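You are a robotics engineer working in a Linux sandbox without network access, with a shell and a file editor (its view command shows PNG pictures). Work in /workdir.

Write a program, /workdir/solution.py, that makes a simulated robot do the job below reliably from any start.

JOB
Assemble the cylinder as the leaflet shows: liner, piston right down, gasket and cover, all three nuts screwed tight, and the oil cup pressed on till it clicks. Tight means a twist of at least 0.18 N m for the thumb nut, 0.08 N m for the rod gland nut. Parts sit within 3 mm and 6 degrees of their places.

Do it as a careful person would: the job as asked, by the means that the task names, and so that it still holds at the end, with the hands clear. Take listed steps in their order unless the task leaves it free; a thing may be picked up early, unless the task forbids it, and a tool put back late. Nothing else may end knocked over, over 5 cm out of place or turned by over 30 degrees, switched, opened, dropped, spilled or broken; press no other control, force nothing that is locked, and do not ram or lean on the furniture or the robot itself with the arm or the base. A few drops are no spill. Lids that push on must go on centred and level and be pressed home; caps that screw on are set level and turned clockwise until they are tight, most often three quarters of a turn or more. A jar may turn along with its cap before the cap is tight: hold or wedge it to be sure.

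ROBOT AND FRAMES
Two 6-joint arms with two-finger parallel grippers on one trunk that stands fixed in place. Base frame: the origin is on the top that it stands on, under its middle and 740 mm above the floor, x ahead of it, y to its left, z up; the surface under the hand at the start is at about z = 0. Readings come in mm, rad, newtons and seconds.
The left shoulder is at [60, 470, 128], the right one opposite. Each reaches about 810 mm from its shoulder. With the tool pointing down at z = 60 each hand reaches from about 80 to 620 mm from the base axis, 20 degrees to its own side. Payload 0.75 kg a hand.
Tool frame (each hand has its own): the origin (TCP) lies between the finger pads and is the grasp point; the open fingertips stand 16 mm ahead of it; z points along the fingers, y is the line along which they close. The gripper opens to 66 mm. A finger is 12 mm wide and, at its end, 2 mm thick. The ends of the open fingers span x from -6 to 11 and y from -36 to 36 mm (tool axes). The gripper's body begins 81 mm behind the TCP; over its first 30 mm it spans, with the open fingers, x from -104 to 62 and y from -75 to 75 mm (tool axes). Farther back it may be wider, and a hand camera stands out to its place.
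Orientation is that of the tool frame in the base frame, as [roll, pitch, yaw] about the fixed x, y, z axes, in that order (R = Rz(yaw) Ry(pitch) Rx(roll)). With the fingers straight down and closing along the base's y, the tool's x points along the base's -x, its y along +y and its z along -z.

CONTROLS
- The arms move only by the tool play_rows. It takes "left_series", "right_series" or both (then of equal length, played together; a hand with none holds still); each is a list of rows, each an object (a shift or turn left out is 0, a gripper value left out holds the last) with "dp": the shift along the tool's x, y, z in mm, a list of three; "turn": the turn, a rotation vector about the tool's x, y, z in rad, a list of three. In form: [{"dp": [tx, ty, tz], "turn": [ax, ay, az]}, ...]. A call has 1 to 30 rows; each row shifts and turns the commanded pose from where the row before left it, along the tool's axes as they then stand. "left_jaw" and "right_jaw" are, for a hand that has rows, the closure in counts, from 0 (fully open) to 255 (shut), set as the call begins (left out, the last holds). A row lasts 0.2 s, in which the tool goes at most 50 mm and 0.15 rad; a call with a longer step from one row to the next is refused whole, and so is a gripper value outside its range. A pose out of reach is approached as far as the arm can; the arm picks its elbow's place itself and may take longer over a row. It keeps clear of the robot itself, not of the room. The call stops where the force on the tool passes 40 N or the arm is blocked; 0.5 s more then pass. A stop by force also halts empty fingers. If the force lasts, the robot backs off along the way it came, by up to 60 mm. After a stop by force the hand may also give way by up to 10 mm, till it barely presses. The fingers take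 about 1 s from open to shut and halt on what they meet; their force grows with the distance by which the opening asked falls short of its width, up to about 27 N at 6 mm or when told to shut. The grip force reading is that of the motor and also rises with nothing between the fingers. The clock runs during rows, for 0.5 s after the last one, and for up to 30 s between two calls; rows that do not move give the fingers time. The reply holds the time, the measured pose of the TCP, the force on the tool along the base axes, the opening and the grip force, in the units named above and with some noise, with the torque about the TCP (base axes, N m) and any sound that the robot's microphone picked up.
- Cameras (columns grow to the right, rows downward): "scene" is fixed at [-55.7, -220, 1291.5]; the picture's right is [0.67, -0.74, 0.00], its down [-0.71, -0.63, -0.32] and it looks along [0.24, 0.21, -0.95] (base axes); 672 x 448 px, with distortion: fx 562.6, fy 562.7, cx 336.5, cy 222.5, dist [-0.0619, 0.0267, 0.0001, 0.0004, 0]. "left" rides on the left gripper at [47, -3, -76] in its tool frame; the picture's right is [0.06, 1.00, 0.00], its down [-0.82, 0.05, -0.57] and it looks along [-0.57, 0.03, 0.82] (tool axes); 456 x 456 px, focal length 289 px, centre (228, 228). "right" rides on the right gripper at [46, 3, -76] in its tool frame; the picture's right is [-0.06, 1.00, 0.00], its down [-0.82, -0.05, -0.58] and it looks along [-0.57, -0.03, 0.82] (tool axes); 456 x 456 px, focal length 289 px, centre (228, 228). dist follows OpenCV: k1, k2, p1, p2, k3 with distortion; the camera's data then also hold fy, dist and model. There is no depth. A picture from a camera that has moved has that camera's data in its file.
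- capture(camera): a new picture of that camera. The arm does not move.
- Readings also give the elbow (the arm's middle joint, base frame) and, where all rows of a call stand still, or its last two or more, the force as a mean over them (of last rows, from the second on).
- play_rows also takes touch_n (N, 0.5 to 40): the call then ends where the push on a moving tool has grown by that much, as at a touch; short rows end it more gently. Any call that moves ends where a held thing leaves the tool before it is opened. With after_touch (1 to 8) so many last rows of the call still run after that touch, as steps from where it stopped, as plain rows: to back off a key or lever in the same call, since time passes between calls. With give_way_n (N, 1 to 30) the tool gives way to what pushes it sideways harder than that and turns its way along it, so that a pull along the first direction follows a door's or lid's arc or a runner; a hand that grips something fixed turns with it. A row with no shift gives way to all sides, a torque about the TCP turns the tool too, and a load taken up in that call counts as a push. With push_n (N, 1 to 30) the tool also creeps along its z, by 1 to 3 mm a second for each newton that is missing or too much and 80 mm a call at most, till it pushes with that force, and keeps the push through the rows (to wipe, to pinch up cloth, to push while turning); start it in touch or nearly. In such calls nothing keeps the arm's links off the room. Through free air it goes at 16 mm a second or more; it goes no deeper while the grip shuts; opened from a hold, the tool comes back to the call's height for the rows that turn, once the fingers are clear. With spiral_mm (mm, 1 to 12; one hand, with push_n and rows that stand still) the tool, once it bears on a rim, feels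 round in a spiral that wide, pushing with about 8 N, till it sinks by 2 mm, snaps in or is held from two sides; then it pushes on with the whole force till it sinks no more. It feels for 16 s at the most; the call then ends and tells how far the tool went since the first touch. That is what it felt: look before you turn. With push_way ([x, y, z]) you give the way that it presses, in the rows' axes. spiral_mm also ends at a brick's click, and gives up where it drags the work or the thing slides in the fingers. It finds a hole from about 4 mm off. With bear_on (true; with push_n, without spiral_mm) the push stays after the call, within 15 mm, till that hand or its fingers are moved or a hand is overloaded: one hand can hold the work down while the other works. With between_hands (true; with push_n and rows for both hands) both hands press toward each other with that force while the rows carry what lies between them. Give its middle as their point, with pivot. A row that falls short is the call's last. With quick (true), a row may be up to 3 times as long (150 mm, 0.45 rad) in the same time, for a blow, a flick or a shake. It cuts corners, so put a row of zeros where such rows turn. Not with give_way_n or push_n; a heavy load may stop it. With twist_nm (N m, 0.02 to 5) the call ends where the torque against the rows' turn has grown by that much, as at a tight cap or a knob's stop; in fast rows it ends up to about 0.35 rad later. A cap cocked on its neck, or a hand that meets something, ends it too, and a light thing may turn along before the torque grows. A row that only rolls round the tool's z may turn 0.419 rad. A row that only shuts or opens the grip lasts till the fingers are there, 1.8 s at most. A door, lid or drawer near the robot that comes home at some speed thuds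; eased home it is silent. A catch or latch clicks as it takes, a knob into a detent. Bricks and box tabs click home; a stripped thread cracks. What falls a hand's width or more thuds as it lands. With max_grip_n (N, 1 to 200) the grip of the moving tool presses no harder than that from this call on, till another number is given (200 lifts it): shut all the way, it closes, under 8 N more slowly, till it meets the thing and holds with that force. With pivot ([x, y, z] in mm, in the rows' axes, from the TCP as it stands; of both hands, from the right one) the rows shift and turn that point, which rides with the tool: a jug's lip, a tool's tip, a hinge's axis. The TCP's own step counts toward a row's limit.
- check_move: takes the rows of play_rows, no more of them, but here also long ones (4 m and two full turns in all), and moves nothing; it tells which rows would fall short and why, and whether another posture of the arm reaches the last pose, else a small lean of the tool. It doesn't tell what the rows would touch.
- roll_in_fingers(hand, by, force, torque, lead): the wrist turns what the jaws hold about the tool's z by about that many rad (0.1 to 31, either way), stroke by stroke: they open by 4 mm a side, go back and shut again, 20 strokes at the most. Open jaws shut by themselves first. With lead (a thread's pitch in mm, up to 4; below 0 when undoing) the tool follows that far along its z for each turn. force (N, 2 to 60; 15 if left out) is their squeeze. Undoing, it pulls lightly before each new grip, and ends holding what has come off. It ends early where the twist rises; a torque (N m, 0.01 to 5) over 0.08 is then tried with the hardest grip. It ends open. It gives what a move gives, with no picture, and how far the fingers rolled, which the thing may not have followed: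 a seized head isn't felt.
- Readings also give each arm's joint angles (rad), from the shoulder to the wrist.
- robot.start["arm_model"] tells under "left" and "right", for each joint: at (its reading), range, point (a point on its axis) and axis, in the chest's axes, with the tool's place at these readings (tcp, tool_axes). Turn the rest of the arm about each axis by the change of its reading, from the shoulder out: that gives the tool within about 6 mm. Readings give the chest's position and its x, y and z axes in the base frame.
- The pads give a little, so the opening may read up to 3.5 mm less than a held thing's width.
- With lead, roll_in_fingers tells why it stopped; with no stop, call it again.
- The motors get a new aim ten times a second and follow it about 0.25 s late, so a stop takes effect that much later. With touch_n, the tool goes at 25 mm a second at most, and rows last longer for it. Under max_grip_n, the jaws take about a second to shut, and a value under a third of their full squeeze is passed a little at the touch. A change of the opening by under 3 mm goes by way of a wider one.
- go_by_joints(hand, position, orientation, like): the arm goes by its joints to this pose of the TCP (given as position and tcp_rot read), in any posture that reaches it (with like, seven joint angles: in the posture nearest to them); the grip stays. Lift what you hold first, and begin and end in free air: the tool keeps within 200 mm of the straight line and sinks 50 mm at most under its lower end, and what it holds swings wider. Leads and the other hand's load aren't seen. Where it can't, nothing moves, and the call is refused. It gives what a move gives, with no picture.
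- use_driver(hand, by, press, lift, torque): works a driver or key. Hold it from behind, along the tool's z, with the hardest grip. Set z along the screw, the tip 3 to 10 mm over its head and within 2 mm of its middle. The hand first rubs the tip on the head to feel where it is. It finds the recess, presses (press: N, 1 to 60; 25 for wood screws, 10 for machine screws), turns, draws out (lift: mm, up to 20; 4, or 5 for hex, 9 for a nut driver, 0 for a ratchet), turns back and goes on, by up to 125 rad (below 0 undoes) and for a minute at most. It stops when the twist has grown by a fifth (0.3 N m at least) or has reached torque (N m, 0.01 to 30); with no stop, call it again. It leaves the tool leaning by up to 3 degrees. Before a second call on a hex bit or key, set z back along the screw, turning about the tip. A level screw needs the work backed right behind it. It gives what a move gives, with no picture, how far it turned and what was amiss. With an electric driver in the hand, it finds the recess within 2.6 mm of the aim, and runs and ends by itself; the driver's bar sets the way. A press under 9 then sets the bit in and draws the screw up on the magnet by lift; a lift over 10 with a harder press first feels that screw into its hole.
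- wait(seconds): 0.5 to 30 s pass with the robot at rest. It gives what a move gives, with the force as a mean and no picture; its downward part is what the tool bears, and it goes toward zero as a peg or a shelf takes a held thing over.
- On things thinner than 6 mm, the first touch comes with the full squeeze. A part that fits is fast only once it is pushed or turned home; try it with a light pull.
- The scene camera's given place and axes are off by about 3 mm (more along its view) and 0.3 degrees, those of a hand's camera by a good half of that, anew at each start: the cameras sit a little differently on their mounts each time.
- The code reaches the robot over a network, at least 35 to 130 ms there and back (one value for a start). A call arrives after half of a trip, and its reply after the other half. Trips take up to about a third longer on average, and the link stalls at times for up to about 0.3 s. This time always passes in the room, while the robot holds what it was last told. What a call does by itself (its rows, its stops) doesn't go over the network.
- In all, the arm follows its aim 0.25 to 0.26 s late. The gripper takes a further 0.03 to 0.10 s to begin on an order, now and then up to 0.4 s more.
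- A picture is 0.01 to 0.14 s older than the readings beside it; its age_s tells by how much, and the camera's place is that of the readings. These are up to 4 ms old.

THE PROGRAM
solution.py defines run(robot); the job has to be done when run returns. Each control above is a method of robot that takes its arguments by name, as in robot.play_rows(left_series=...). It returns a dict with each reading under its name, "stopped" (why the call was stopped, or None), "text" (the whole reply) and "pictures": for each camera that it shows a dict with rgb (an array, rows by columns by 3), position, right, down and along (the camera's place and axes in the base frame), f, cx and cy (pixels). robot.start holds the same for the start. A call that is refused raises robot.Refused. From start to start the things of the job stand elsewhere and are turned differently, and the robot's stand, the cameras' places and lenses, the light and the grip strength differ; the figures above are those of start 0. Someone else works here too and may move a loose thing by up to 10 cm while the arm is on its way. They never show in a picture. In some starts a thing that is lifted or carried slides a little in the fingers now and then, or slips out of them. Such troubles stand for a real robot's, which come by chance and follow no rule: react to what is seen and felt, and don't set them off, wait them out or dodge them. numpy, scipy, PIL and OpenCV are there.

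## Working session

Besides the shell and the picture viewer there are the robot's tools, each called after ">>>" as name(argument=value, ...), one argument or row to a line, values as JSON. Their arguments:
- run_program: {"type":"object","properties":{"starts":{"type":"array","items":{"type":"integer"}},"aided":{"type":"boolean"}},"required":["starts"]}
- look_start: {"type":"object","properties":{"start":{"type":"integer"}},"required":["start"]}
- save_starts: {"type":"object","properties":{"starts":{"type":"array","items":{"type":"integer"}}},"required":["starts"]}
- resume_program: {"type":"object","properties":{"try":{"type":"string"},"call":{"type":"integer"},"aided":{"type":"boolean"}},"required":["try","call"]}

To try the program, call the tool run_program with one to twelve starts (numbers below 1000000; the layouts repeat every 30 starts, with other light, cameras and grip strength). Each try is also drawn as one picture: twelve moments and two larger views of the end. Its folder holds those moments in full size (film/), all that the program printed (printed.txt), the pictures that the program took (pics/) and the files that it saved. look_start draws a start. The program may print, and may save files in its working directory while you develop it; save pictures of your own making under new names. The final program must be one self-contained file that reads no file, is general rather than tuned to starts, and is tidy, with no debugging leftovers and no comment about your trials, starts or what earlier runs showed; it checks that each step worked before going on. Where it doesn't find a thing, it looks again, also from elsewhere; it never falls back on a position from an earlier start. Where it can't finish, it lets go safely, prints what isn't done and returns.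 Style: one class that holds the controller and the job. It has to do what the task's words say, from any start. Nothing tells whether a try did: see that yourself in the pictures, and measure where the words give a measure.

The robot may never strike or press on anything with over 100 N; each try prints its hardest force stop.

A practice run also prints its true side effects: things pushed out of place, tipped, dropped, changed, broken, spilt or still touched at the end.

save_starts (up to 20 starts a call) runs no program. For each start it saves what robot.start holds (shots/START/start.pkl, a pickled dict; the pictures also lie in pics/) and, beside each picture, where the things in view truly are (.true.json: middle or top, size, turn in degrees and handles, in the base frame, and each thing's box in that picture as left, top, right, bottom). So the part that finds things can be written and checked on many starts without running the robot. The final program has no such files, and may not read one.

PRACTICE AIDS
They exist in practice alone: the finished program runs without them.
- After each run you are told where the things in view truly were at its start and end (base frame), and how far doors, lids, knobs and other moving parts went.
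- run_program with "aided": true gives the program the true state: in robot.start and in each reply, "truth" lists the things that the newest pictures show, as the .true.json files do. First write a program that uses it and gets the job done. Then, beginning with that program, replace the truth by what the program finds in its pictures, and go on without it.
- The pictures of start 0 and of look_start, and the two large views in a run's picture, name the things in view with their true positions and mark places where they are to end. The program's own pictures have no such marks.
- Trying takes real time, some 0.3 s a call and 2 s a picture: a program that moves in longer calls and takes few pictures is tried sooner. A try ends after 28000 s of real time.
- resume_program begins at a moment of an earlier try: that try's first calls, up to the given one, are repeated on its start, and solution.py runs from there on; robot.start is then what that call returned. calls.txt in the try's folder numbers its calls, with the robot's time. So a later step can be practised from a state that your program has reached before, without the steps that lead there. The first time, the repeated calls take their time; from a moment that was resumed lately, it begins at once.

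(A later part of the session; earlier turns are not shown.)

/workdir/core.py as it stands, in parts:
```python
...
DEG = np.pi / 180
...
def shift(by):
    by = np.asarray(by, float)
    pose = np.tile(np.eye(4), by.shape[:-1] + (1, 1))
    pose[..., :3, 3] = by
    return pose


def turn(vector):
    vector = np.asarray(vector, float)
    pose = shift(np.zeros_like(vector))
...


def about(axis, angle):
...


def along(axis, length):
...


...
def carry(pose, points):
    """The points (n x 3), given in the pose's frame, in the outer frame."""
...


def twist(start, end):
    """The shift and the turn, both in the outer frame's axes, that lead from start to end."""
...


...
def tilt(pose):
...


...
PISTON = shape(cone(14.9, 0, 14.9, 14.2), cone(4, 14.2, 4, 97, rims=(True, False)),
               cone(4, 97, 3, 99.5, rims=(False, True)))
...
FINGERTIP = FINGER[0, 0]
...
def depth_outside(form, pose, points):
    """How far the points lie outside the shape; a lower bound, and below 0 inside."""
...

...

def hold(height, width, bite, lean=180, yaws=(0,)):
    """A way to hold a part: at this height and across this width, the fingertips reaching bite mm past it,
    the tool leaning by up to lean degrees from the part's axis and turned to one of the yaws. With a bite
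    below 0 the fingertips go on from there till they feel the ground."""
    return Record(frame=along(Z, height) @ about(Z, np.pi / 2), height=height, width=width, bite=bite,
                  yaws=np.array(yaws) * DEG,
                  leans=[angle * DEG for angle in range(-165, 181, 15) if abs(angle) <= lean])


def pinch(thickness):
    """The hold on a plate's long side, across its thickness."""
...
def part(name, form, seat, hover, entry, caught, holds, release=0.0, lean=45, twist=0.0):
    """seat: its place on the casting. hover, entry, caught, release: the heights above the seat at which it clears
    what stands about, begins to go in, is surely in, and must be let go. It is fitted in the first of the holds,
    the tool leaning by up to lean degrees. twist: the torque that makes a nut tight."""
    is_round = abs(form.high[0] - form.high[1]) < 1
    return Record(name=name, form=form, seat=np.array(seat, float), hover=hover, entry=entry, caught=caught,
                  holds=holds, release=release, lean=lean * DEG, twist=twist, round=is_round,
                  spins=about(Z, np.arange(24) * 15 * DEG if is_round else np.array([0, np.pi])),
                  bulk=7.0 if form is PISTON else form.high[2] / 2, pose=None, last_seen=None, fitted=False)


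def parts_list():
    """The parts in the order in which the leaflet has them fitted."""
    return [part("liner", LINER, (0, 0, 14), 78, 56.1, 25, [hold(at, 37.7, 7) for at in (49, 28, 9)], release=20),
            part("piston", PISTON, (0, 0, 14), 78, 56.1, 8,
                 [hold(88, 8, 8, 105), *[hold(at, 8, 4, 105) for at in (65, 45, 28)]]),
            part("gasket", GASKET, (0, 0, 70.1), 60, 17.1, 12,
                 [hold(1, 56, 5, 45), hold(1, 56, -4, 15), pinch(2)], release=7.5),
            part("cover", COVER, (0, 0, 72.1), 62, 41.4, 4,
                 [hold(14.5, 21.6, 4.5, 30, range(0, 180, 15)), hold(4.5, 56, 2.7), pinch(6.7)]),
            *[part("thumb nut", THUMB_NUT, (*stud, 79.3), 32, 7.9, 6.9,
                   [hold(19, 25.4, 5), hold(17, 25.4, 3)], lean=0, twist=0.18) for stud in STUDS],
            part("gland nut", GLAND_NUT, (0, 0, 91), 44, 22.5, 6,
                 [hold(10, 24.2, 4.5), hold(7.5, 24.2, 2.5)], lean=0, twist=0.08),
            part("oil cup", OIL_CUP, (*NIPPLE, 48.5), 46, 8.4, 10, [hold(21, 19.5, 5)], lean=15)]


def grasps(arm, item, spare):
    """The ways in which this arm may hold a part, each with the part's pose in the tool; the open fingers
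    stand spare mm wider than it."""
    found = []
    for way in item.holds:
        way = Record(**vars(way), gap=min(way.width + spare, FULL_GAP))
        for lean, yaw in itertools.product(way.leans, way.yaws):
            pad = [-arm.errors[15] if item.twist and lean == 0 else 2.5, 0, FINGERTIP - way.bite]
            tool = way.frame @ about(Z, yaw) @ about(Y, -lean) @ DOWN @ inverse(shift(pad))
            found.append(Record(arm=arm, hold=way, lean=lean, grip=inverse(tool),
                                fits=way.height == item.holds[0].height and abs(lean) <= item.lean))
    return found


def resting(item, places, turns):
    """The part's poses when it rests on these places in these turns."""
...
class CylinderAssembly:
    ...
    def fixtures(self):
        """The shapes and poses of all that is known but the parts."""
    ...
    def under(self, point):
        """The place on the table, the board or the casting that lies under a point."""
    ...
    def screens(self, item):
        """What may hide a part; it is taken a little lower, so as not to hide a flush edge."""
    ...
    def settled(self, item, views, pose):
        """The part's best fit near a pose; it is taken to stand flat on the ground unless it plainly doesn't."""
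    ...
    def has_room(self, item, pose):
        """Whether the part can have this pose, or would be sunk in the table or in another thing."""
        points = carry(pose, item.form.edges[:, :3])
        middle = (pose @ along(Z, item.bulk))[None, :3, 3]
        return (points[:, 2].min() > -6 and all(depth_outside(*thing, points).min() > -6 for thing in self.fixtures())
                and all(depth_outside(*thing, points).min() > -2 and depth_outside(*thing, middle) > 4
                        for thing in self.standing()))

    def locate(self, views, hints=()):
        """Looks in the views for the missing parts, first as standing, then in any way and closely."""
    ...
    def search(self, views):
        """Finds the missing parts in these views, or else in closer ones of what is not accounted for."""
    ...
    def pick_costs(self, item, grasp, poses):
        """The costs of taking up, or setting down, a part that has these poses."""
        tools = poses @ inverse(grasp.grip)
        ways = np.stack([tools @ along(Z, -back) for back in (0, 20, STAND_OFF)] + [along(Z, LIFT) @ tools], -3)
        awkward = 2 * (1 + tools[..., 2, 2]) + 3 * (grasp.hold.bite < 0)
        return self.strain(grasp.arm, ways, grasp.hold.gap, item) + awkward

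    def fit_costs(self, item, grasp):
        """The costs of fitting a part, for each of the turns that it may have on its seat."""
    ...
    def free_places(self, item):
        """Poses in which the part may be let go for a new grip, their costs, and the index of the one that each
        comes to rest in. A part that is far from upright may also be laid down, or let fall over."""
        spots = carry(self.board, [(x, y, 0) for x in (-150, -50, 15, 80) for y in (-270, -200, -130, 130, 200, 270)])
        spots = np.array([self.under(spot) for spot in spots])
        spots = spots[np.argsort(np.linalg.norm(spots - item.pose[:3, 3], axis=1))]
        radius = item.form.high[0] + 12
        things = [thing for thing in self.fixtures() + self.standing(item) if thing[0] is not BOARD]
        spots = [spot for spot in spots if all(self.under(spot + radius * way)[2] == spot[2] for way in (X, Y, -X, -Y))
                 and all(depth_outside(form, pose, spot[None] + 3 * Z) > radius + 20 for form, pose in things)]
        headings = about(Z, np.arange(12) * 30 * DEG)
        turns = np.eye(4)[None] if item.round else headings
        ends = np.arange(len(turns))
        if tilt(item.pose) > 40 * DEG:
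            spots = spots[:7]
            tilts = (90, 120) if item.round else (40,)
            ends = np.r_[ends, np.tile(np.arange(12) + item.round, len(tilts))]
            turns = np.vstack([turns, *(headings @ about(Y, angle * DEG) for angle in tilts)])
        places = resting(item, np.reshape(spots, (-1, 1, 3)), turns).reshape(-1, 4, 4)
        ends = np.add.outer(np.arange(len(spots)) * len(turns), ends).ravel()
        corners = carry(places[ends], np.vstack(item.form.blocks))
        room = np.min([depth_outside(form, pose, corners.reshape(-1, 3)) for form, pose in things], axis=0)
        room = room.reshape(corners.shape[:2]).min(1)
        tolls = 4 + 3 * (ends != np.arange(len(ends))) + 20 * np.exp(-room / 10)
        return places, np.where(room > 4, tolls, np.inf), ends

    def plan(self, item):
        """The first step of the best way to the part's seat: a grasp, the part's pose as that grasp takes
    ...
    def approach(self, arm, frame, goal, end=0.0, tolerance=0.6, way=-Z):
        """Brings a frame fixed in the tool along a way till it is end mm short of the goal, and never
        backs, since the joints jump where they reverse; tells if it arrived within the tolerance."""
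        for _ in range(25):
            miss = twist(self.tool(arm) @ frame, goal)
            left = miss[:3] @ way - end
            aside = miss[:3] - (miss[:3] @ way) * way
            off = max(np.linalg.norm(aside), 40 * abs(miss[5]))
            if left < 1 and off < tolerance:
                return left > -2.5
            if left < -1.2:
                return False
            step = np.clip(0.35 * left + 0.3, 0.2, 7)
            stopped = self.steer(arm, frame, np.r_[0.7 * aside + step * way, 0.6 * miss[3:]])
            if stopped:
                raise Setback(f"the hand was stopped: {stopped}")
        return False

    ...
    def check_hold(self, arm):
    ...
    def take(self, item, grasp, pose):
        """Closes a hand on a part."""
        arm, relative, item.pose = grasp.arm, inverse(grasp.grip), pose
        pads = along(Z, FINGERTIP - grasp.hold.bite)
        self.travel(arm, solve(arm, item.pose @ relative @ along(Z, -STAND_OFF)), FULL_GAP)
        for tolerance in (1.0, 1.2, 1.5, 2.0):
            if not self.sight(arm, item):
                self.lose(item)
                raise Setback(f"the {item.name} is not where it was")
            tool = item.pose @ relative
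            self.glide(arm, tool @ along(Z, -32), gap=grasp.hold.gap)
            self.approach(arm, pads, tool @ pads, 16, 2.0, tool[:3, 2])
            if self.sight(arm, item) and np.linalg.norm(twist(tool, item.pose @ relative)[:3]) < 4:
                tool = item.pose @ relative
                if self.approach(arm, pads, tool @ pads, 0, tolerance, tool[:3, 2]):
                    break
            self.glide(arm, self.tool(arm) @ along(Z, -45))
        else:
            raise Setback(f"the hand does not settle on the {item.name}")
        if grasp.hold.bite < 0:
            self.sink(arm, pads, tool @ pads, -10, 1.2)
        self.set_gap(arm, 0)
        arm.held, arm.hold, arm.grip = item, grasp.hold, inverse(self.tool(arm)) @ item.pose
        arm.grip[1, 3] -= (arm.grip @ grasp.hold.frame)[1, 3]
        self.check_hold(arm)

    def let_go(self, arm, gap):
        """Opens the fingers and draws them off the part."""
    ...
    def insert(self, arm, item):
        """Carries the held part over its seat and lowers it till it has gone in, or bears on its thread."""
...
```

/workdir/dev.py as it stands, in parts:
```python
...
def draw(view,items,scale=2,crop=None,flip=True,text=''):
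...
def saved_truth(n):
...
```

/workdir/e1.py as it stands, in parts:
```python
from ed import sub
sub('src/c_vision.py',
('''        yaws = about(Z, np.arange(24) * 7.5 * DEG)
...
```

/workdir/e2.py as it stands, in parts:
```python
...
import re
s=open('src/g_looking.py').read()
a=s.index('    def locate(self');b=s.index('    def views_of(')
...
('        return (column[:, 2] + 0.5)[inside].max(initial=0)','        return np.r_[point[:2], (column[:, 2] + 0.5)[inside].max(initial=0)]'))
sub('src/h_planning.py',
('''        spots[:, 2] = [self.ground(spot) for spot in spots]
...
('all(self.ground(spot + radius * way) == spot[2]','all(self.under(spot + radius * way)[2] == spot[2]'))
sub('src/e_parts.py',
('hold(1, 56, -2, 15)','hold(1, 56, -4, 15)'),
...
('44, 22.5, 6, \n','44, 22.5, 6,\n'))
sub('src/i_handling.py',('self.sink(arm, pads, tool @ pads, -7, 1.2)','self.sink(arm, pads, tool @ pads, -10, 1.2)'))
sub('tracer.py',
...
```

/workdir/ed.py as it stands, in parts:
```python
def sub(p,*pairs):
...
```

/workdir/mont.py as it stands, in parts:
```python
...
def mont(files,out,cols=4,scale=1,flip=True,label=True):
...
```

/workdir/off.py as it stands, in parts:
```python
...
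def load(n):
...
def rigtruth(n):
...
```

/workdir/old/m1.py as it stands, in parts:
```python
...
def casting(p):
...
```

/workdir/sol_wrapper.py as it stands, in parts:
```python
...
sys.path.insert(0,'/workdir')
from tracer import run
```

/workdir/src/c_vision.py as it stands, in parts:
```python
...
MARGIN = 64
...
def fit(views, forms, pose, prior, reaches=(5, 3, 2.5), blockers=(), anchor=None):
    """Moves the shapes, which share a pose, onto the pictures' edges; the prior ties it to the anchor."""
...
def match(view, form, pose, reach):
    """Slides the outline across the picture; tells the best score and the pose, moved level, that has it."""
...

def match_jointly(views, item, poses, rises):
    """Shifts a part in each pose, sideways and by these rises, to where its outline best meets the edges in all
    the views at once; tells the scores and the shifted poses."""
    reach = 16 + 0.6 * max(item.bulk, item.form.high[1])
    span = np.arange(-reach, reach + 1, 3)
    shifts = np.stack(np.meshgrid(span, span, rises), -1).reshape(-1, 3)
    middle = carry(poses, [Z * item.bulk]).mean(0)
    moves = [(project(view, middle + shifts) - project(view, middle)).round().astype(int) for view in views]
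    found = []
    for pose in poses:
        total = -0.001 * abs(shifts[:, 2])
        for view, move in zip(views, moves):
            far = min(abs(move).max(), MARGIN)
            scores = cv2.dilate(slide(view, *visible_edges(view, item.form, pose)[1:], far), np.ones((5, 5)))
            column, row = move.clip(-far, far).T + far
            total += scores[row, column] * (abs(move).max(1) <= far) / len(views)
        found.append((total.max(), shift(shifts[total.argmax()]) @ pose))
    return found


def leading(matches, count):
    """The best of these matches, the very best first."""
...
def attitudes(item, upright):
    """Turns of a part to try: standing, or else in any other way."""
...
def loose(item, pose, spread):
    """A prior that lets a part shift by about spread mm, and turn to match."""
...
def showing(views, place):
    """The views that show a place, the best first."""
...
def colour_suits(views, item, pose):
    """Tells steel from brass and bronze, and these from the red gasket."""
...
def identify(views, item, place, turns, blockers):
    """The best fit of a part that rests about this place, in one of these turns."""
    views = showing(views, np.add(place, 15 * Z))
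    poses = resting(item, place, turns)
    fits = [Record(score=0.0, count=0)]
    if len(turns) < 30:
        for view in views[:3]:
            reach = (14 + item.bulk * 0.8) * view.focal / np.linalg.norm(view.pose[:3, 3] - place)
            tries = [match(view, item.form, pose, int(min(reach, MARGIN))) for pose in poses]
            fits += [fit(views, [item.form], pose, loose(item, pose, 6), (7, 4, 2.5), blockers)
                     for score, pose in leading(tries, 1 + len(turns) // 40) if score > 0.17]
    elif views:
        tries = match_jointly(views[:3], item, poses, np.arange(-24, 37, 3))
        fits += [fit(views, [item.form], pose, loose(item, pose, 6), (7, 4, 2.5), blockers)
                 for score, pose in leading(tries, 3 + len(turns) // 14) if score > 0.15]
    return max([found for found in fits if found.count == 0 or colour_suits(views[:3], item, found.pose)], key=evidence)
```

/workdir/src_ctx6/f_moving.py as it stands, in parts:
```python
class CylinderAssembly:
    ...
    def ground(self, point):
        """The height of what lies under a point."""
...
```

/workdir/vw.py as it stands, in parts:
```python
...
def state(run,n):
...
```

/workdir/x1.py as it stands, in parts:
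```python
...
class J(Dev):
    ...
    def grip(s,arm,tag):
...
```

```bash
cd /workdir && cat > /tmp/e.py <<'EOF'
from ed import sub
sub('src/c_vision.py',
('''    poses = resting(item, place, turns)
    fits = [Record(score=0.0, count=0)]
    if len(turns) < 30:
        for view in views[:3]:
            reach = (14 + item.bulk * 0.8) * view.focal / np.linalg.norm(view.pose[:3, 3] - place)
            tries = [match(view, item.form, pose, int(min(reach, MARGIN))) for pose in poses]
            fits += [fit(views, [item.form], pose, loose(item, pose, 6), (7, 4, 2.5), blockers)
                     for score, pose in leading(tries, 1 + len(turns) // 40) if score > 0.17]
    elif views:
        tries = match_jointly(views[:3], item, poses, np.arange(-24, 37, 3))
        fits += [fit(views, [item.form], pose, loose(item, pose, 6), (7, 4, 2.5), blockers)
                 for score, pose in leading(tries, 3 + len(turns) // 14) if score > 0.15]
    return max([found for found in fits if found.count == 0 or colour_suits(views[:3], item, found.pose)], key=evidence)
''','''    tries = match_jointly(views[:3], item, resting(item, place, turns))
    fits = [fit(views, [item.form], pose, loose(item, pose, 6), (7, 4, 2.5), blockers)
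            for score, pose in leading(tries, 3 + len(turns) // 18) if score > 0.15]
    return max((found for found in fits if colour_suits(views[:3], item, found.pose)),
               key=evidence, default=Record(score=0.0, count=0))
'''),
('''def match_jointly(views, item, poses, rises):
    """Shifts a part in each pose, sideways and by these rises, to where its outline best meets the edges in all
    the views at once; tells the scores and the shifted poses."""
''','''def match_jointly(views, item, poses):
    """Shifts a part in each of these poses to where its outline best meets the edges in all the views at once;
    tells the scores and the shifted poses."""
'''),
('np.meshgrid(span, span, rises)','np.meshgrid(span, span, np.arange(-24, 37, 3))'))
EOF
PYTHONPATH=. python3 /tmp/e.py && python3 build.py && cat > surv.py <<'EOF'
from off import *
for n in map(int,sys.argv[1:]):
    j,views,scene=load(n);true=[(p.name,p.pose) for p in j.parts];bias=j.casting[:3,3]-rigtruth(n)[:3,3]
    for p in j.parts: p.pose=None
    ex=[];j.examine=lambda item,views:ex.append(item.name)
    t=time.process_time();j.locate(views);t=time.process_time()-t
    errs=[None if p.pose is None else round(min(np.linalg.norm(p.pose[:3,3]-q[:3,3]-bias) for m,q in true if m==p.name and q is not None),1) for p in j.parts]
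    print(n,len(views),'%.0fs'%t,[None if e is None else float(e) for e in errs],ex,flush=True)
EOF
export OMP_NUM_THREADS=1 OPENBLAS_NUM_THREADS=1; (timeout 560 python3 surv.py 0 1 2 3 4 5 6 7 8 9 & timeout 560 python3 surv.py 10 12 16 19 21 22 23 24 27 28; wait)
```

```text
0 10 29s [0.3, 1.3, 0.2, 0.5, 0.4, 0.3, 0.4, 0.8] []
10 16 47s [0.3, 0.5, 0.2, 8.4, 0.2, 0.3, 7.9, 35.0] ['cover', 'oil cup', 'gland nut']
1 12 32s [0.4, 0.5, 0.2, 14.3, 0.1, 0.2, 0.6, 0.6] ['cover']
12 10 26s [0.2, 0.7, 0.0, 0.6, 0.4, 0.2, 0.4, 0.5] []
2 10 29s [0.5, 0.6, 0.2, 0.6, 0.4, 0.2, 0.7, 0.2] []
16 12 37s [0.3, 0.5, 0.4, 0.7, 0.2, 0.3, 0.4, 19.8] ['oil cup']
3 10 29s [0.5, 1.1, 0.3, 0.5, 0.2, 0.4, 0.5, 0.6] []
19 10 31s [0.5, 0.6, 0.2, 0.4, 0.4, 0.4, 0.4, 0.3] []
4 10 27s [0.4, 1.0, 0.2, 0.5, 0.5, 0.4, 0.8, 0.5] []
21 14 49s [0.3, 45.5, 0.3, 8.9, 0.4, 0.1, 0.3, 0.4] ['cover', 'piston']
22 12 56s [0.4, 42.7, 0.1, 0.3, 0.2, 5.4, 0.6, 0.3] ['thumb nut', 'piston']
5 10 103s [None, 0.6, 10.3, None, 0.3, 0.3, 0.3, 0.5] ['gasket']
6 10 32s [0.3, 0.7, 0.4, 0.5, 0.5, 0.2, 0.7, 0.4] ['liner']
23 14 40s [0.5, 0.7, 0.2, 9.3, 0.3, 0.2, 0.4, 19.6] ['cover', 'oil cup']
7 12 36s [0.3, 0.7, 0.2, 0.5, 0.4, 0.6, 9.4, 0.7] ['gland nut']
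24 14 50s [0.2, 0.7, 0.4, 0.7, 0.5, 0.3, 7.3, 34.2] ['oil cup', 'gland nut']
8 10 24s [0.5, 0.8, 0.3, 0.6, 0.8, 0.3, 0.9, 0.2] []
27 10 30s [0.6, 0.8, 0.3, 0.5, 0.3, 0.1, 0.4, 0.1] []
9 12 29s [0.3, 0.9, 0.4, 11.0, 0.2, 0.2, 0.5, 0.6] ['cover']
28 14 56s [0.4, 46.6, 0.1, 7.5, 0.2, 5.0, 0.4, 0.2] ['cover', 'thumb nut', 'piston']
```

```bash
cd /workdir && export OMP_NUM_THREADS=1 OPENBLAS_NUM_THREADS=1; cat > surv_old.py <<'EOF'
import sys,importlib
sys.path.insert(0,'/workdir')
sys.modules['core']=importlib.import_module('good2')
exec(open('/workdir/surv.py').read())
EOF
(timeout 560 python3 surv_old.py 5 6 1 7 9 & timeout 560 python3 surv_old.py 10 21 22 28; wait); python3 - <<'EOF'
from dev import *
for n in (5,6):
    for t in saved_truth(n): print(n,t['name'],t['centre'],t.get('tilt'),t.get('yaw'))
EOF
```

```text
10 16 66s [0.3, 0.5, 0.2, 8.4, 0.2, 0.3, 7.9, 35.0] ['cover', 'oil cup', 'gland nut', 'gasket']
5 10 110s [None, 0.6, None, None, 0.4, 0.3, 0.3, 0.5] []
21 14 41s [0.3, 45.5, 0.3, 8.9, 0.4, 0.1, 0.3, 0.4] ['cover', 'piston']
6 10 20s [0.3, 0.7, 0.4, 0.5, 0.5, 0.2, 0.7, 0.4] []
22 12 46s [0.4, 42.7, 0.1, 0.3, 0.2, 5.5, 0.6, 0.3] ['thumb nut', 'piston']
1 12 61s [0.4, 0.5, 0.2, 14.3, 0.1, 0.2, 0.6, 0.6] ['cover']
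28 14 59s [0.4, 46.6, 0.1, 7.5, 0.2, 4.6, 0.4, 0.2] ['cover', 'thumb nut', 'piston', 'gland nut']
7 12 57s [0.3, 0.7, 0.2, 0.5, 0.4, 0.6, 9.4, 0.7] ['gasket', 'gland nut']
9 12 46s [0.3, 0.9, 0.4, 10.9, 0.2, 0.2, 0.5, 0.5] ['cover']
5 cylinder liner [206.0, 183.0, 37.0] 0 31.0
5 piston [327.0, 176.0, 50.0] 0 175.0
5 cover gasket [145.0, 315.0, 22.0] 0 -90.0
5 cylinder cover [286.0, 309.0, 22.0] 0 141.0
5 thumb nut [154.0, -78.0, 22.0] 0 -95.0
5 thumb nut [201.0, -186.0, 22.0] 0 117.0
5 rod gland nut [247.0, -33.0, 17.0] 0 144.0
5 oil cup [268.0, -94.0, 25.0] 0 146.0
5 leaflet [464.0, 90.0, 133.0] 0 -88.0
6 cylinder liner [279.0, 70.0, 37.0] 0 -52.0
6 piston [424.0, 53.0, 59.0] 0 -128.0
6 cover gasket [295.0, 165.0, 22.0] 0 -90.0
6 cylinder cover [417.0, 216.0, 22.0] 0 176.0
6 thumb nut [282.0, -225.0, 22.0] 0 -48.0
6 thumb nut [315.0, -329.0, 22.0] 0 -140.0
6 rod gland nut [433.0, -205.0, 17.0] 0 -155.0
6 oil cup [435.0, -332.0, 25.0] 0 -50.0
6 cylinder casting [335.0, -80.0, 53.0] 0 -90.0
6 cylinder board [350.0, -80.0, 11.0] 0 -90.0
6 leaflet [598.0, -64.0, 133.0] 0 -96.0
```

```bash
cd /workdir && cat > /tmp/e.py <<'EOF'
from ed import sub
sub('src/e_parts.py',
('''def hold(height, width, bite, lean=180, yaws=(0,)):
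    """A way to hold a part: at this height and across this width, the fingertips reaching bite mm past it,
    the tool leaning by up to lean degrees from the part's axis and turned to one of the yaws. With a bite
    below 0 the fingertips go on from there till they feel the ground."""
    return Record(frame=along(Z, height) @ about(Z, np.pi / 2), height=height, width=width, bite=bite,
''','''def hold(height, width, bite, lean=180, yaws=(0,), aside=0):
    """A way to hold a part: at this height, so far aside and across this width, the fingertips reaching bite mm
    past it, the tool leaning by up to lean degrees from the part's axis and turned to one of the yaws. With a bite
    below 0 the fingertips go on from there till they feel the ground."""
    return Record(frame=shift([aside, 0, height]) @ about(Z, np.pi / 2), height=height, width=width, bite=bite,
'''),
('[hold(1, 56, 5, 45), hold(1, 56, -4, 15), pinch(2)]','[hold(1, 56, 5, 45), hold(1, 56, -4, 15), hold(1, 12, -4, 15, aside=22), pinch(2)]'),
('''bulk=7.0 if form is PISTON else form.high[2] / 2, pose=None, last_seen=None, fitted=False)''',
 '''bulk=7.0 if form is PISTON else form.high[2] / 2, pose=None, last_seen=None, misses=[], fitted=False)'''),
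('''fits=way.height == item.holds[0].height and abs(lean) <= item.lean))''','''fits=np.array_equal(way.frame, item.holds[0].frame) and abs(lean) <= item.lean))'''))
sub('src/g_looking.py',
('''        """Whether the part can have this pose, or would be sunk in the table or in another thing."""
        points = carry(pose, item.form.edges[:, :3])
        middle = (pose @ along(Z, item.bulk))[None, :3, 3]
        return (points[:, 2].min() > -6 and all(depth_outside(*thing, points).min() > -6 for thing in self.fixtures())
''','''        """Whether the part can have this pose, or would be sunk in the table or in another thing."""
        points = carry(pose, item.form.edges[:, :3])
        middle = (pose @ along(Z, item.bulk))[None, :3, 3]
        beside_bore = points[np.linalg.norm(points[:, :2] - self.casting[:2, 3], axis=1) > 23]
        return (points[:, 2].min() > -6
                and all((depth_outside(*thing, beside_bore) > -6).all() for thing in self.fixtures())
'''))
sub('src/h_planning.py',
('''        """The costs of taking up, or setting down, a part that has these poses."""''',
 '''        """The costs of taking up, or setting down, a part that has these poses; more where the hand has missed it."""'''),
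('''        awkward = 2 * (1 + tools[..., 2, 2]) + 3 * (grasp.hold.bite < 0)
''','''        awkward = 2 * (1 + tools[..., 2, 2]) + 3 * (grasp.hold.bite < 0)
        for missed in item.misses:
            awkward += 5 * np.exp(-np.linalg.norm(twist(missed, tools) / [12, 12, 12, 0.4, 0.4, 0.4], axis=-1) ** 2)
'''),
('''            tilts = (90, 120) if item.round else (40,)
''','''            tilts = turn(np.array([90 * Y, 120 * Y] if item.round else [40 * Y, 60 * X, 75 * X]) * DEG)
'''),
('''*(headings @ about(Y, angle * DEG) for angle in tilts)])''','''*(headings @ leaning for leaning in tilts)])'''))
sub('src/i_handling.py',
('''            if left < -1.2:
''','''            if left < -1.2 or arm.force @ way < -22:
'''),
('''        pads = along(Z, FINGERTIP - grasp.hold.bite)
''','''        pads = along(Z, FINGERTIP - grasp.hold.bite)
        item.misses.append(pose @ relative)
'''),
('''        arm.grip[1, 3] -= (arm.grip @ grasp.hold.frame)[1, 3]
        self.check_hold(arm)
''','''        arm.grip[1, 3] -= (arm.grip @ grasp.hold.frame)[1, 3]
        self.check_hold(arm)
        item.misses.clear()
'''))
EOF
PYTHONPATH=. python3 /tmp/e.py && python3 build.py && awk 'length>120{print FILENAME": "FNR}' core.py; grep -h "approach" runs/034*/log.txt runs/035*/log.txt | python3 -c "
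import sys,re,numpy as np
F=[]
for l in sys.stdin:
    m=re.search(r'F \[(.*)\]',l)
    if m: F.append(np.array(m[1].split(),float))
F=np.array(F);n=np.linalg.norm(F,axis=1);print(len(F),np.percentile(n,[50,90,99,99.9,100]),np.percentile(F[:,2],[1,50,90,99,99.9,100]))"; for s in 0 1 3 4 5 6 8 11 12 13 19 33; do grep -H "FAILED" runs/035_start$s/log.txt; done
```

```text
1139 [ 4.11217704  9.85401929 18.97904732 21.83834404 22.14700883] [-2.3     2.5     3.9     4.8     5.6448 13.7   ]
runs/035_start3/log.txt:#349 691 RESULT gasket FAILED 77 calls
runs/035_start4/log.txt:#1091 2386 RESULT gasket FAILED 251 calls
runs/035_start5/log.txt:#932 1888 RESULT liner FAILED 263 calls
runs/035_start8/log.txt:#634 1189 RESULT thumb nut FAILED 259 calls
runs/035_start8/log.txt:#1083 2086 RESULT oil cup FAILED 139 calls
runs/035_start12/log.txt:#303 761 RESULT gland nut FAILED 257 calls
runs/035_start12/log.txt:#784 1548 RESULT gasket FAILED 75 calls
runs/035_start12/log.txt:#1177 2387 RESULT liner FAILED 248 calls
runs/035_start13/log.txt:#577 1118 RESULT cover FAILED 76 calls
runs/035_start13/log.txt:#729 1446 RESULT piston FAILED 65 calls
runs/035_start13/log.txt:#961 1822 RESULT gasket FAILED 141 calls
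runs/035_start19/log.txt:#289 1054 RESULT gasket FAILED 248 calls
```

```bash
cd /workdir && sed -i 's/arm.force @ way < -22/arm.force @ way < -24/' src/i_handling.py && python3 build.py && for s in 3 12 13; do echo "== $s"; python3 fl.py runs/035_start$s 9; done
```

```text
== 3
#294 512 DROP at [232 21 138.] casting [229 -37 9.]
#313 560 examine gasket [-7.37 8.78 -31.24 | 30.69 -27.56 -57.72] vs truth [-0.4 -0.2 -0.7] T0/180 d32
#313 560 truly [([285, 66, 10.0], 180, 11.0)] found (([278., 59., 9.]), 0)
Setback: no hand can get at the gasket.
#329 615 examine gasket [-0.07 -0.03 -0.00 | 0.00 0.00 -0.05] vs truth [-0.4 0 0 ] T0/180 d34
#329 615 truly [([285, 66, 10.0], 180, 11.0)] found (([278., 59., 10.]), 0)
Setback: no hand can get at the gasket.
#345 671 examine gasket [-0.02 0.14 0.55 | 0.03 -0.15 0.12] vs truth [-0.5 0 0 ] T0/180 d36
#345 671 truly [([285, 66, 10.0], 180, 11.0)] found (([278., 59., 10.]), 0)
  => #349 691 RESULT gasket FAILED 77 calls
== 12
#68 158 DROP at [275 -39 116.] casting [232 19 9.]
#86 195 examine gland nut REJECTED [59.9 5.61 10.53] d6
#92 210 examine gland nut REJECTED [200.85 217.52 26.17] d7
#151 347 examine gland nut [14.35 0.70 -10.30 | -13.05 -21.85 -56.84] vs truth [-3 -2.4 -2.6] T89/90 d8
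#151 347 truly [([634, -225, 13.0], 90, -148.0)] found (([ 628., -228., 10.]), 89)
Setback: no hand can get at the gland nut.
#225 535 truly [([634, -225, 13.0], 90, -148.0)] found None
Setback: the gland nut is not to be found.
#299 726 truly [([634, -225, 13.0], 90, -148.0)] found None
  => #303 761 RESULT gland nut FAILED 257 calls
#731 1391 DROP at [229 132 143.] casting [232 19 9.]
#748 1430 examine gasket [-0.01 -0.03 -0.04 | 0.13 -0.24 0.01] vs truth [0.1 0.6 0.2] T6/174 d63
#748 1430 truly [([274, 128, 15.0], 174, -65.0)] found (([271., 128., 15.]), 6)
Setback: no hand can get at the gasket.
#764 1480 examine gasket [-0.16 0.04 0.21 | 0.38 -0.49 0.05] vs truth [0.1 0.6 0.2] T6/174 d65
#764 1480 truly [([274, 128, 15.0], 174, -65.0)] found (([271., 128., 15.]), 6)
Setback: no hand can get at the gasket.
#780 1529 examine gasket [-0.15 -0.06 0.20 | 0.30 -0.51 0.03] vs truth [0.1 0.7 0.2] T6/174 d67
#780 1529 truly [([274, 128, 15.0], 174, -65.0)] found (([271., 128., 15.]), 6)
  => #784 1548 RESULT gasket FAILED 75 calls
#953 1807 DROP at [237 15 170.] casting [232 19 9.]
#970 1840 examine liner REJECTED [236.21 41.09 91.8 ] d89
#976 1854 examine liner REJECTED [396.01 29.28 29.31] d90
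#982 1868 examine liner REJECTED [232.98 145.48 38.22] d91
#1047 2032 truly [([225, 15, 98.0], 38, -88.0)] found None
Setback: the liner is not to be found.
#1064 2099 examine liner REJECTED [236.55 41.16 91.84] d93
#1070 2113 examine liner REJECTED [384.07 36.49 38.89] d94
#1135 2276 truly [([225, 15, 98.0], 38, -88.0)] found None
  => #1177 2387 RESULT liner FAILED 248 calls
== 13
#524 880 DROP at [346 99 157.] casting [278 -31 9.]
#541 927 examine cover [-0.06 0.09 0.04 | -0.24 0.15 -0.06] vs truth [ 0.1 0.6 -0.2] T180/180 d61
#541 927 truly [([366, 86, 22.0], 180, -19.0)] found (([359., 86., 22.]), 180)
Setback: no hand can get at the cover.
#557 1007 examine cover [-0.05 -0.08 -0.02 | 0.04 0.04 -0.04] vs truth [-0 0.6 -0.2] T180/180 d63
#557 1007 truly [([366, 86, 22.0], 180, -19.0)] found (([359., 86., 22.]), 180)
Setback: no hand can get at the cover.
#573 1083 examine cover [-0.05 0.02 0.11 | 0.03 -0.00 0.01] vs truth [-0.1 0.6 -0.1] T180/180 d65
#573 1083 truly [([366, 86, 22.0], 180, -19.0)] found (([359., 86., 22.]), 180)
  => #577 1118 RESULT cover FAILED 76 calls
#664 1234 plan piston left 88 15 tilt 0 None 3s
#668 1246 sight False ['0.56/113', '0.56/113'] g0.77/231 [0.00 0.00 0.00 | 0.00 0.00 0.00] vs truth [ 0.4 0.3 -0.2] T0/0 d77
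Setback: the piston is not where it was.
#684 1293 examine piston [0.16 0.04 0.00 | -0.00 -0.00 0.00] vs truth [-0.1 -0.3 -0.2] T0/0 d79
#684 1293 truly [([334, 73, 59.0], 0, -137.0)] found (([327., 72., 59.]), 0)
#684 1293 plan piston left 88 15 tilt 0 None 3s
#687 1311 sight False ['0.51/112', '0.52/112'] g0.77/247 [0.00 0.00 0.00 | 0.00 0.00 0.00] vs truth [-0.1 -0.3 -0.2] T0/0 d80
Setback: the piston is not where it was.
#703 1357 examine piston [0.12 0.02 0.00 | 0.00 -0.00 -0.00] vs truth [-0 -0.1 -0.2] T0/0 d82
  => #729 1446 RESULT piston FAILED 65 calls
#841 1593 DROP at [246 197 66.] casting [278 -31 9.]
#858 1632 examine gasket [-0.02 -0.21 0.23 | 0.07 0.01 0.07] vs truth [-0.4 0.9 0.4] T18/18 d102
#858 1632 truly [([256, 195, 18.0], 18, -91.0)] found (([248., 195., 18.]), 18)
#858 1632 plan gasket left 1 15 tilt 18 None 1s
Setback: the gasket is not in the fingers.
#896 1704 examine gasket [-0.04 -0.06 -0.10 | -0.18 0.48 0.20] vs truth [-0.2 0.4 -0.2] T17/16 d106
#896 1704 truly [([242, 186, 18.0], 16, -80.0)] found (([234., 185., 18.]), 17)
#896 1704 plan gasket left 1 15 tilt 17 None 1s
Setback: the gasket is not in the fingers.
  => #961 1822 RESULT gasket FAILED 141 calls
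```

View /workdir/runs/035_start13/d077.jpg

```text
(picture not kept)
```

```bash
cd /workdir && cat > t27.py <<'EOF'
from vw import *
def tryplan(s,a,name,pose=None,b=None):
    run=f'runs/035_start{s}';j=state(run,a);vs=views(run,a,b)
    it=[p for p in j.parts if p.name==name][0]
    c=np.array(pose,float)
    it.pose=None;f=identify(vs,it,j.under(c),attitudes(it,False),j.screens(it));print(s,name,'%.2f'%f.score,j.has_room(it,f.pose))
    it.pose=j.settled(it,vs,f.pose);t=time.process_time()
    try:
        g,p,place=j.plan(it);print('  ',g.arm.side,g.hold.height,g.hold.width,g.hold.bite,round(g.lean/DEG),'tilt',round(tilt(p)/DEG),None if place is None else (place[:3,3],round(tilt(place)/DEG)),'%.0fs'%(time.process_time()-t))
    except Setback as e: print('  ',e,'%.0fs'%(time.process_time()-t))
tryplan(3,298,'gasket',(278,59,10),313);tryplan(12,735,'gasket',(271,128,15),748);tryplan(13,528,'cover',(359,86,22),541);tryplan(13,845,'gasket',(248,195,18),858)
tryplan(12,957,'liner',(225,15,98),976);tryplan(19,68,'gasket',(247,131,30),75)
EOF
OMP_NUM_THREADS=1 python3 t27.py
```

```text
3 gasket 0.90 True
   left 1 12 -4 0 tilt 0 (array([308.23,  93.43,   9.  ]), 0) 5s
12 gasket 0.91 True
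   left 1 12 -4 -15 tilt 6 (array([ 82.2 , 149.02,   0.  ]), 0) 5s
13 cover 0.85 True
   left 4.5 56 2.7 -120 tilt 180 (array([363.49, 249.43,  59.23]), 75) 50s
13 gasket 0.84 False
   left 1 12 -4 0 tilt 18 (array([127.58,  98.94,   0.  ]), 0) 5s
12 liner 0.85 True
   right 49 37.7 7 0 tilt 37 None 2s
19 gasket 0.92 True
   no hand can get at the gasket 4s
```

```bash
cd /workdir && cat > t28.py <<'EOF'
from vw import *
from mont import mont
ims=[]
for s,a,c,b in ((13,845,(248,195,18),858),(19,68,(247,131,30),75)):
    run=f'runs/035_start{s}';j=state(run,a);vs=views(run,a,b);it=[p for p in j.parts if p.name=='gasket'][0];c=np.array(c,float)
    it.pose=None;f=identify(vs,it,j.under(c),attitudes(it,False),j.screens(it));pts=carry(f.pose,it.form.edges[:,:3])
    print(s,f.pose[:3,3],tilt(f.pose)/DEG,[round(depth_outside(*t,pts).min(),1) for t in j.fixtures()],[(p.name,round(depth_outside(p.form,p.pose,pts).min(),1)) for p in j.parts if p.pose is not None])
    ims+=[draw(v,[(it.form,f.pose),(CASTING,j.casting)],2,(c,90)) for v in showing(vs,c)[:3]]
mont(ims,'v/m.png',3,1)
EOF
OMP_NUM_THREADS=1 python3 t28.py
```

```text
13 [247.96 195.01  17.49] 17.818560588872856 [np.float64(233.4), np.float64(182.7), np.float64(532.1), np.float64(112.5), np.float64(-0.1), np.float64(-0.7), np.float64(402.3), np.float64(188.6)] [('liner', np.float64(373.9)), ('piston', np.float64(-5.7)), ('cover', np.float64(391.4)), ('thumb nut', np.float64(319.7)), ('thumb nut', np.float64(362.7))]
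19 [284.98 126.27  18.82] 0.7362535068941869 [np.float64(232.1), np.float64(253.5), np.float64(491.3), np.float64(-0.4), np.float64(9.5), np.float64(119.6), np.float64(317.7), np.float64(84.0)] [('liner', np.float64(2.4)), ('piston', np.float64(40.9)), ('cover', np.float64(126.4)), ('thumb nut', np.float64(165.2)), ('thumb nut', np.float64(172.5)), ('gland nut', np.float64(83.4)), ('oil cup', np.float64(204.6))]
```

View /workdir/v/m.png

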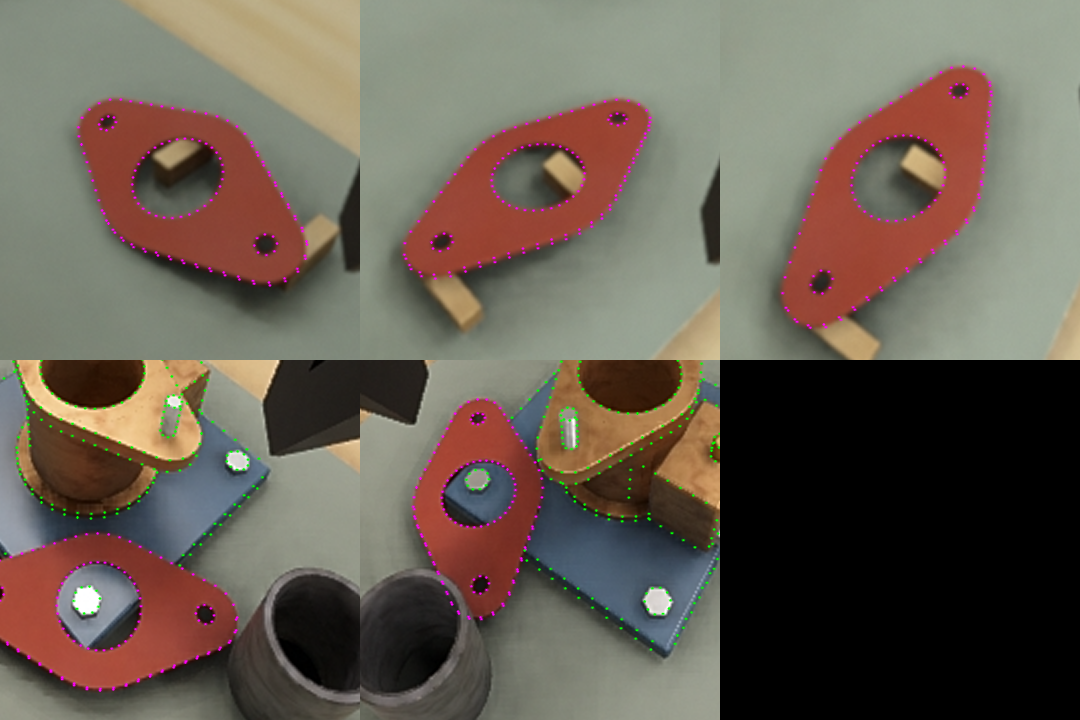

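```bash
cd /workdir && echo "2 3 0 2 3 1 4 2 3 7" > only.txt && rm -f resume.txt && sed 's/from tracer/from dropper/' sol_wrapper.py > solution.py && cat solution.py
```

```text
import sys
import os;os.environ['OMP_NUM_THREADS']=os.environ['OPENBLAS_NUM_THREADS']='1'
sys.path.insert(0,'/workdir')
from dropper import run
```

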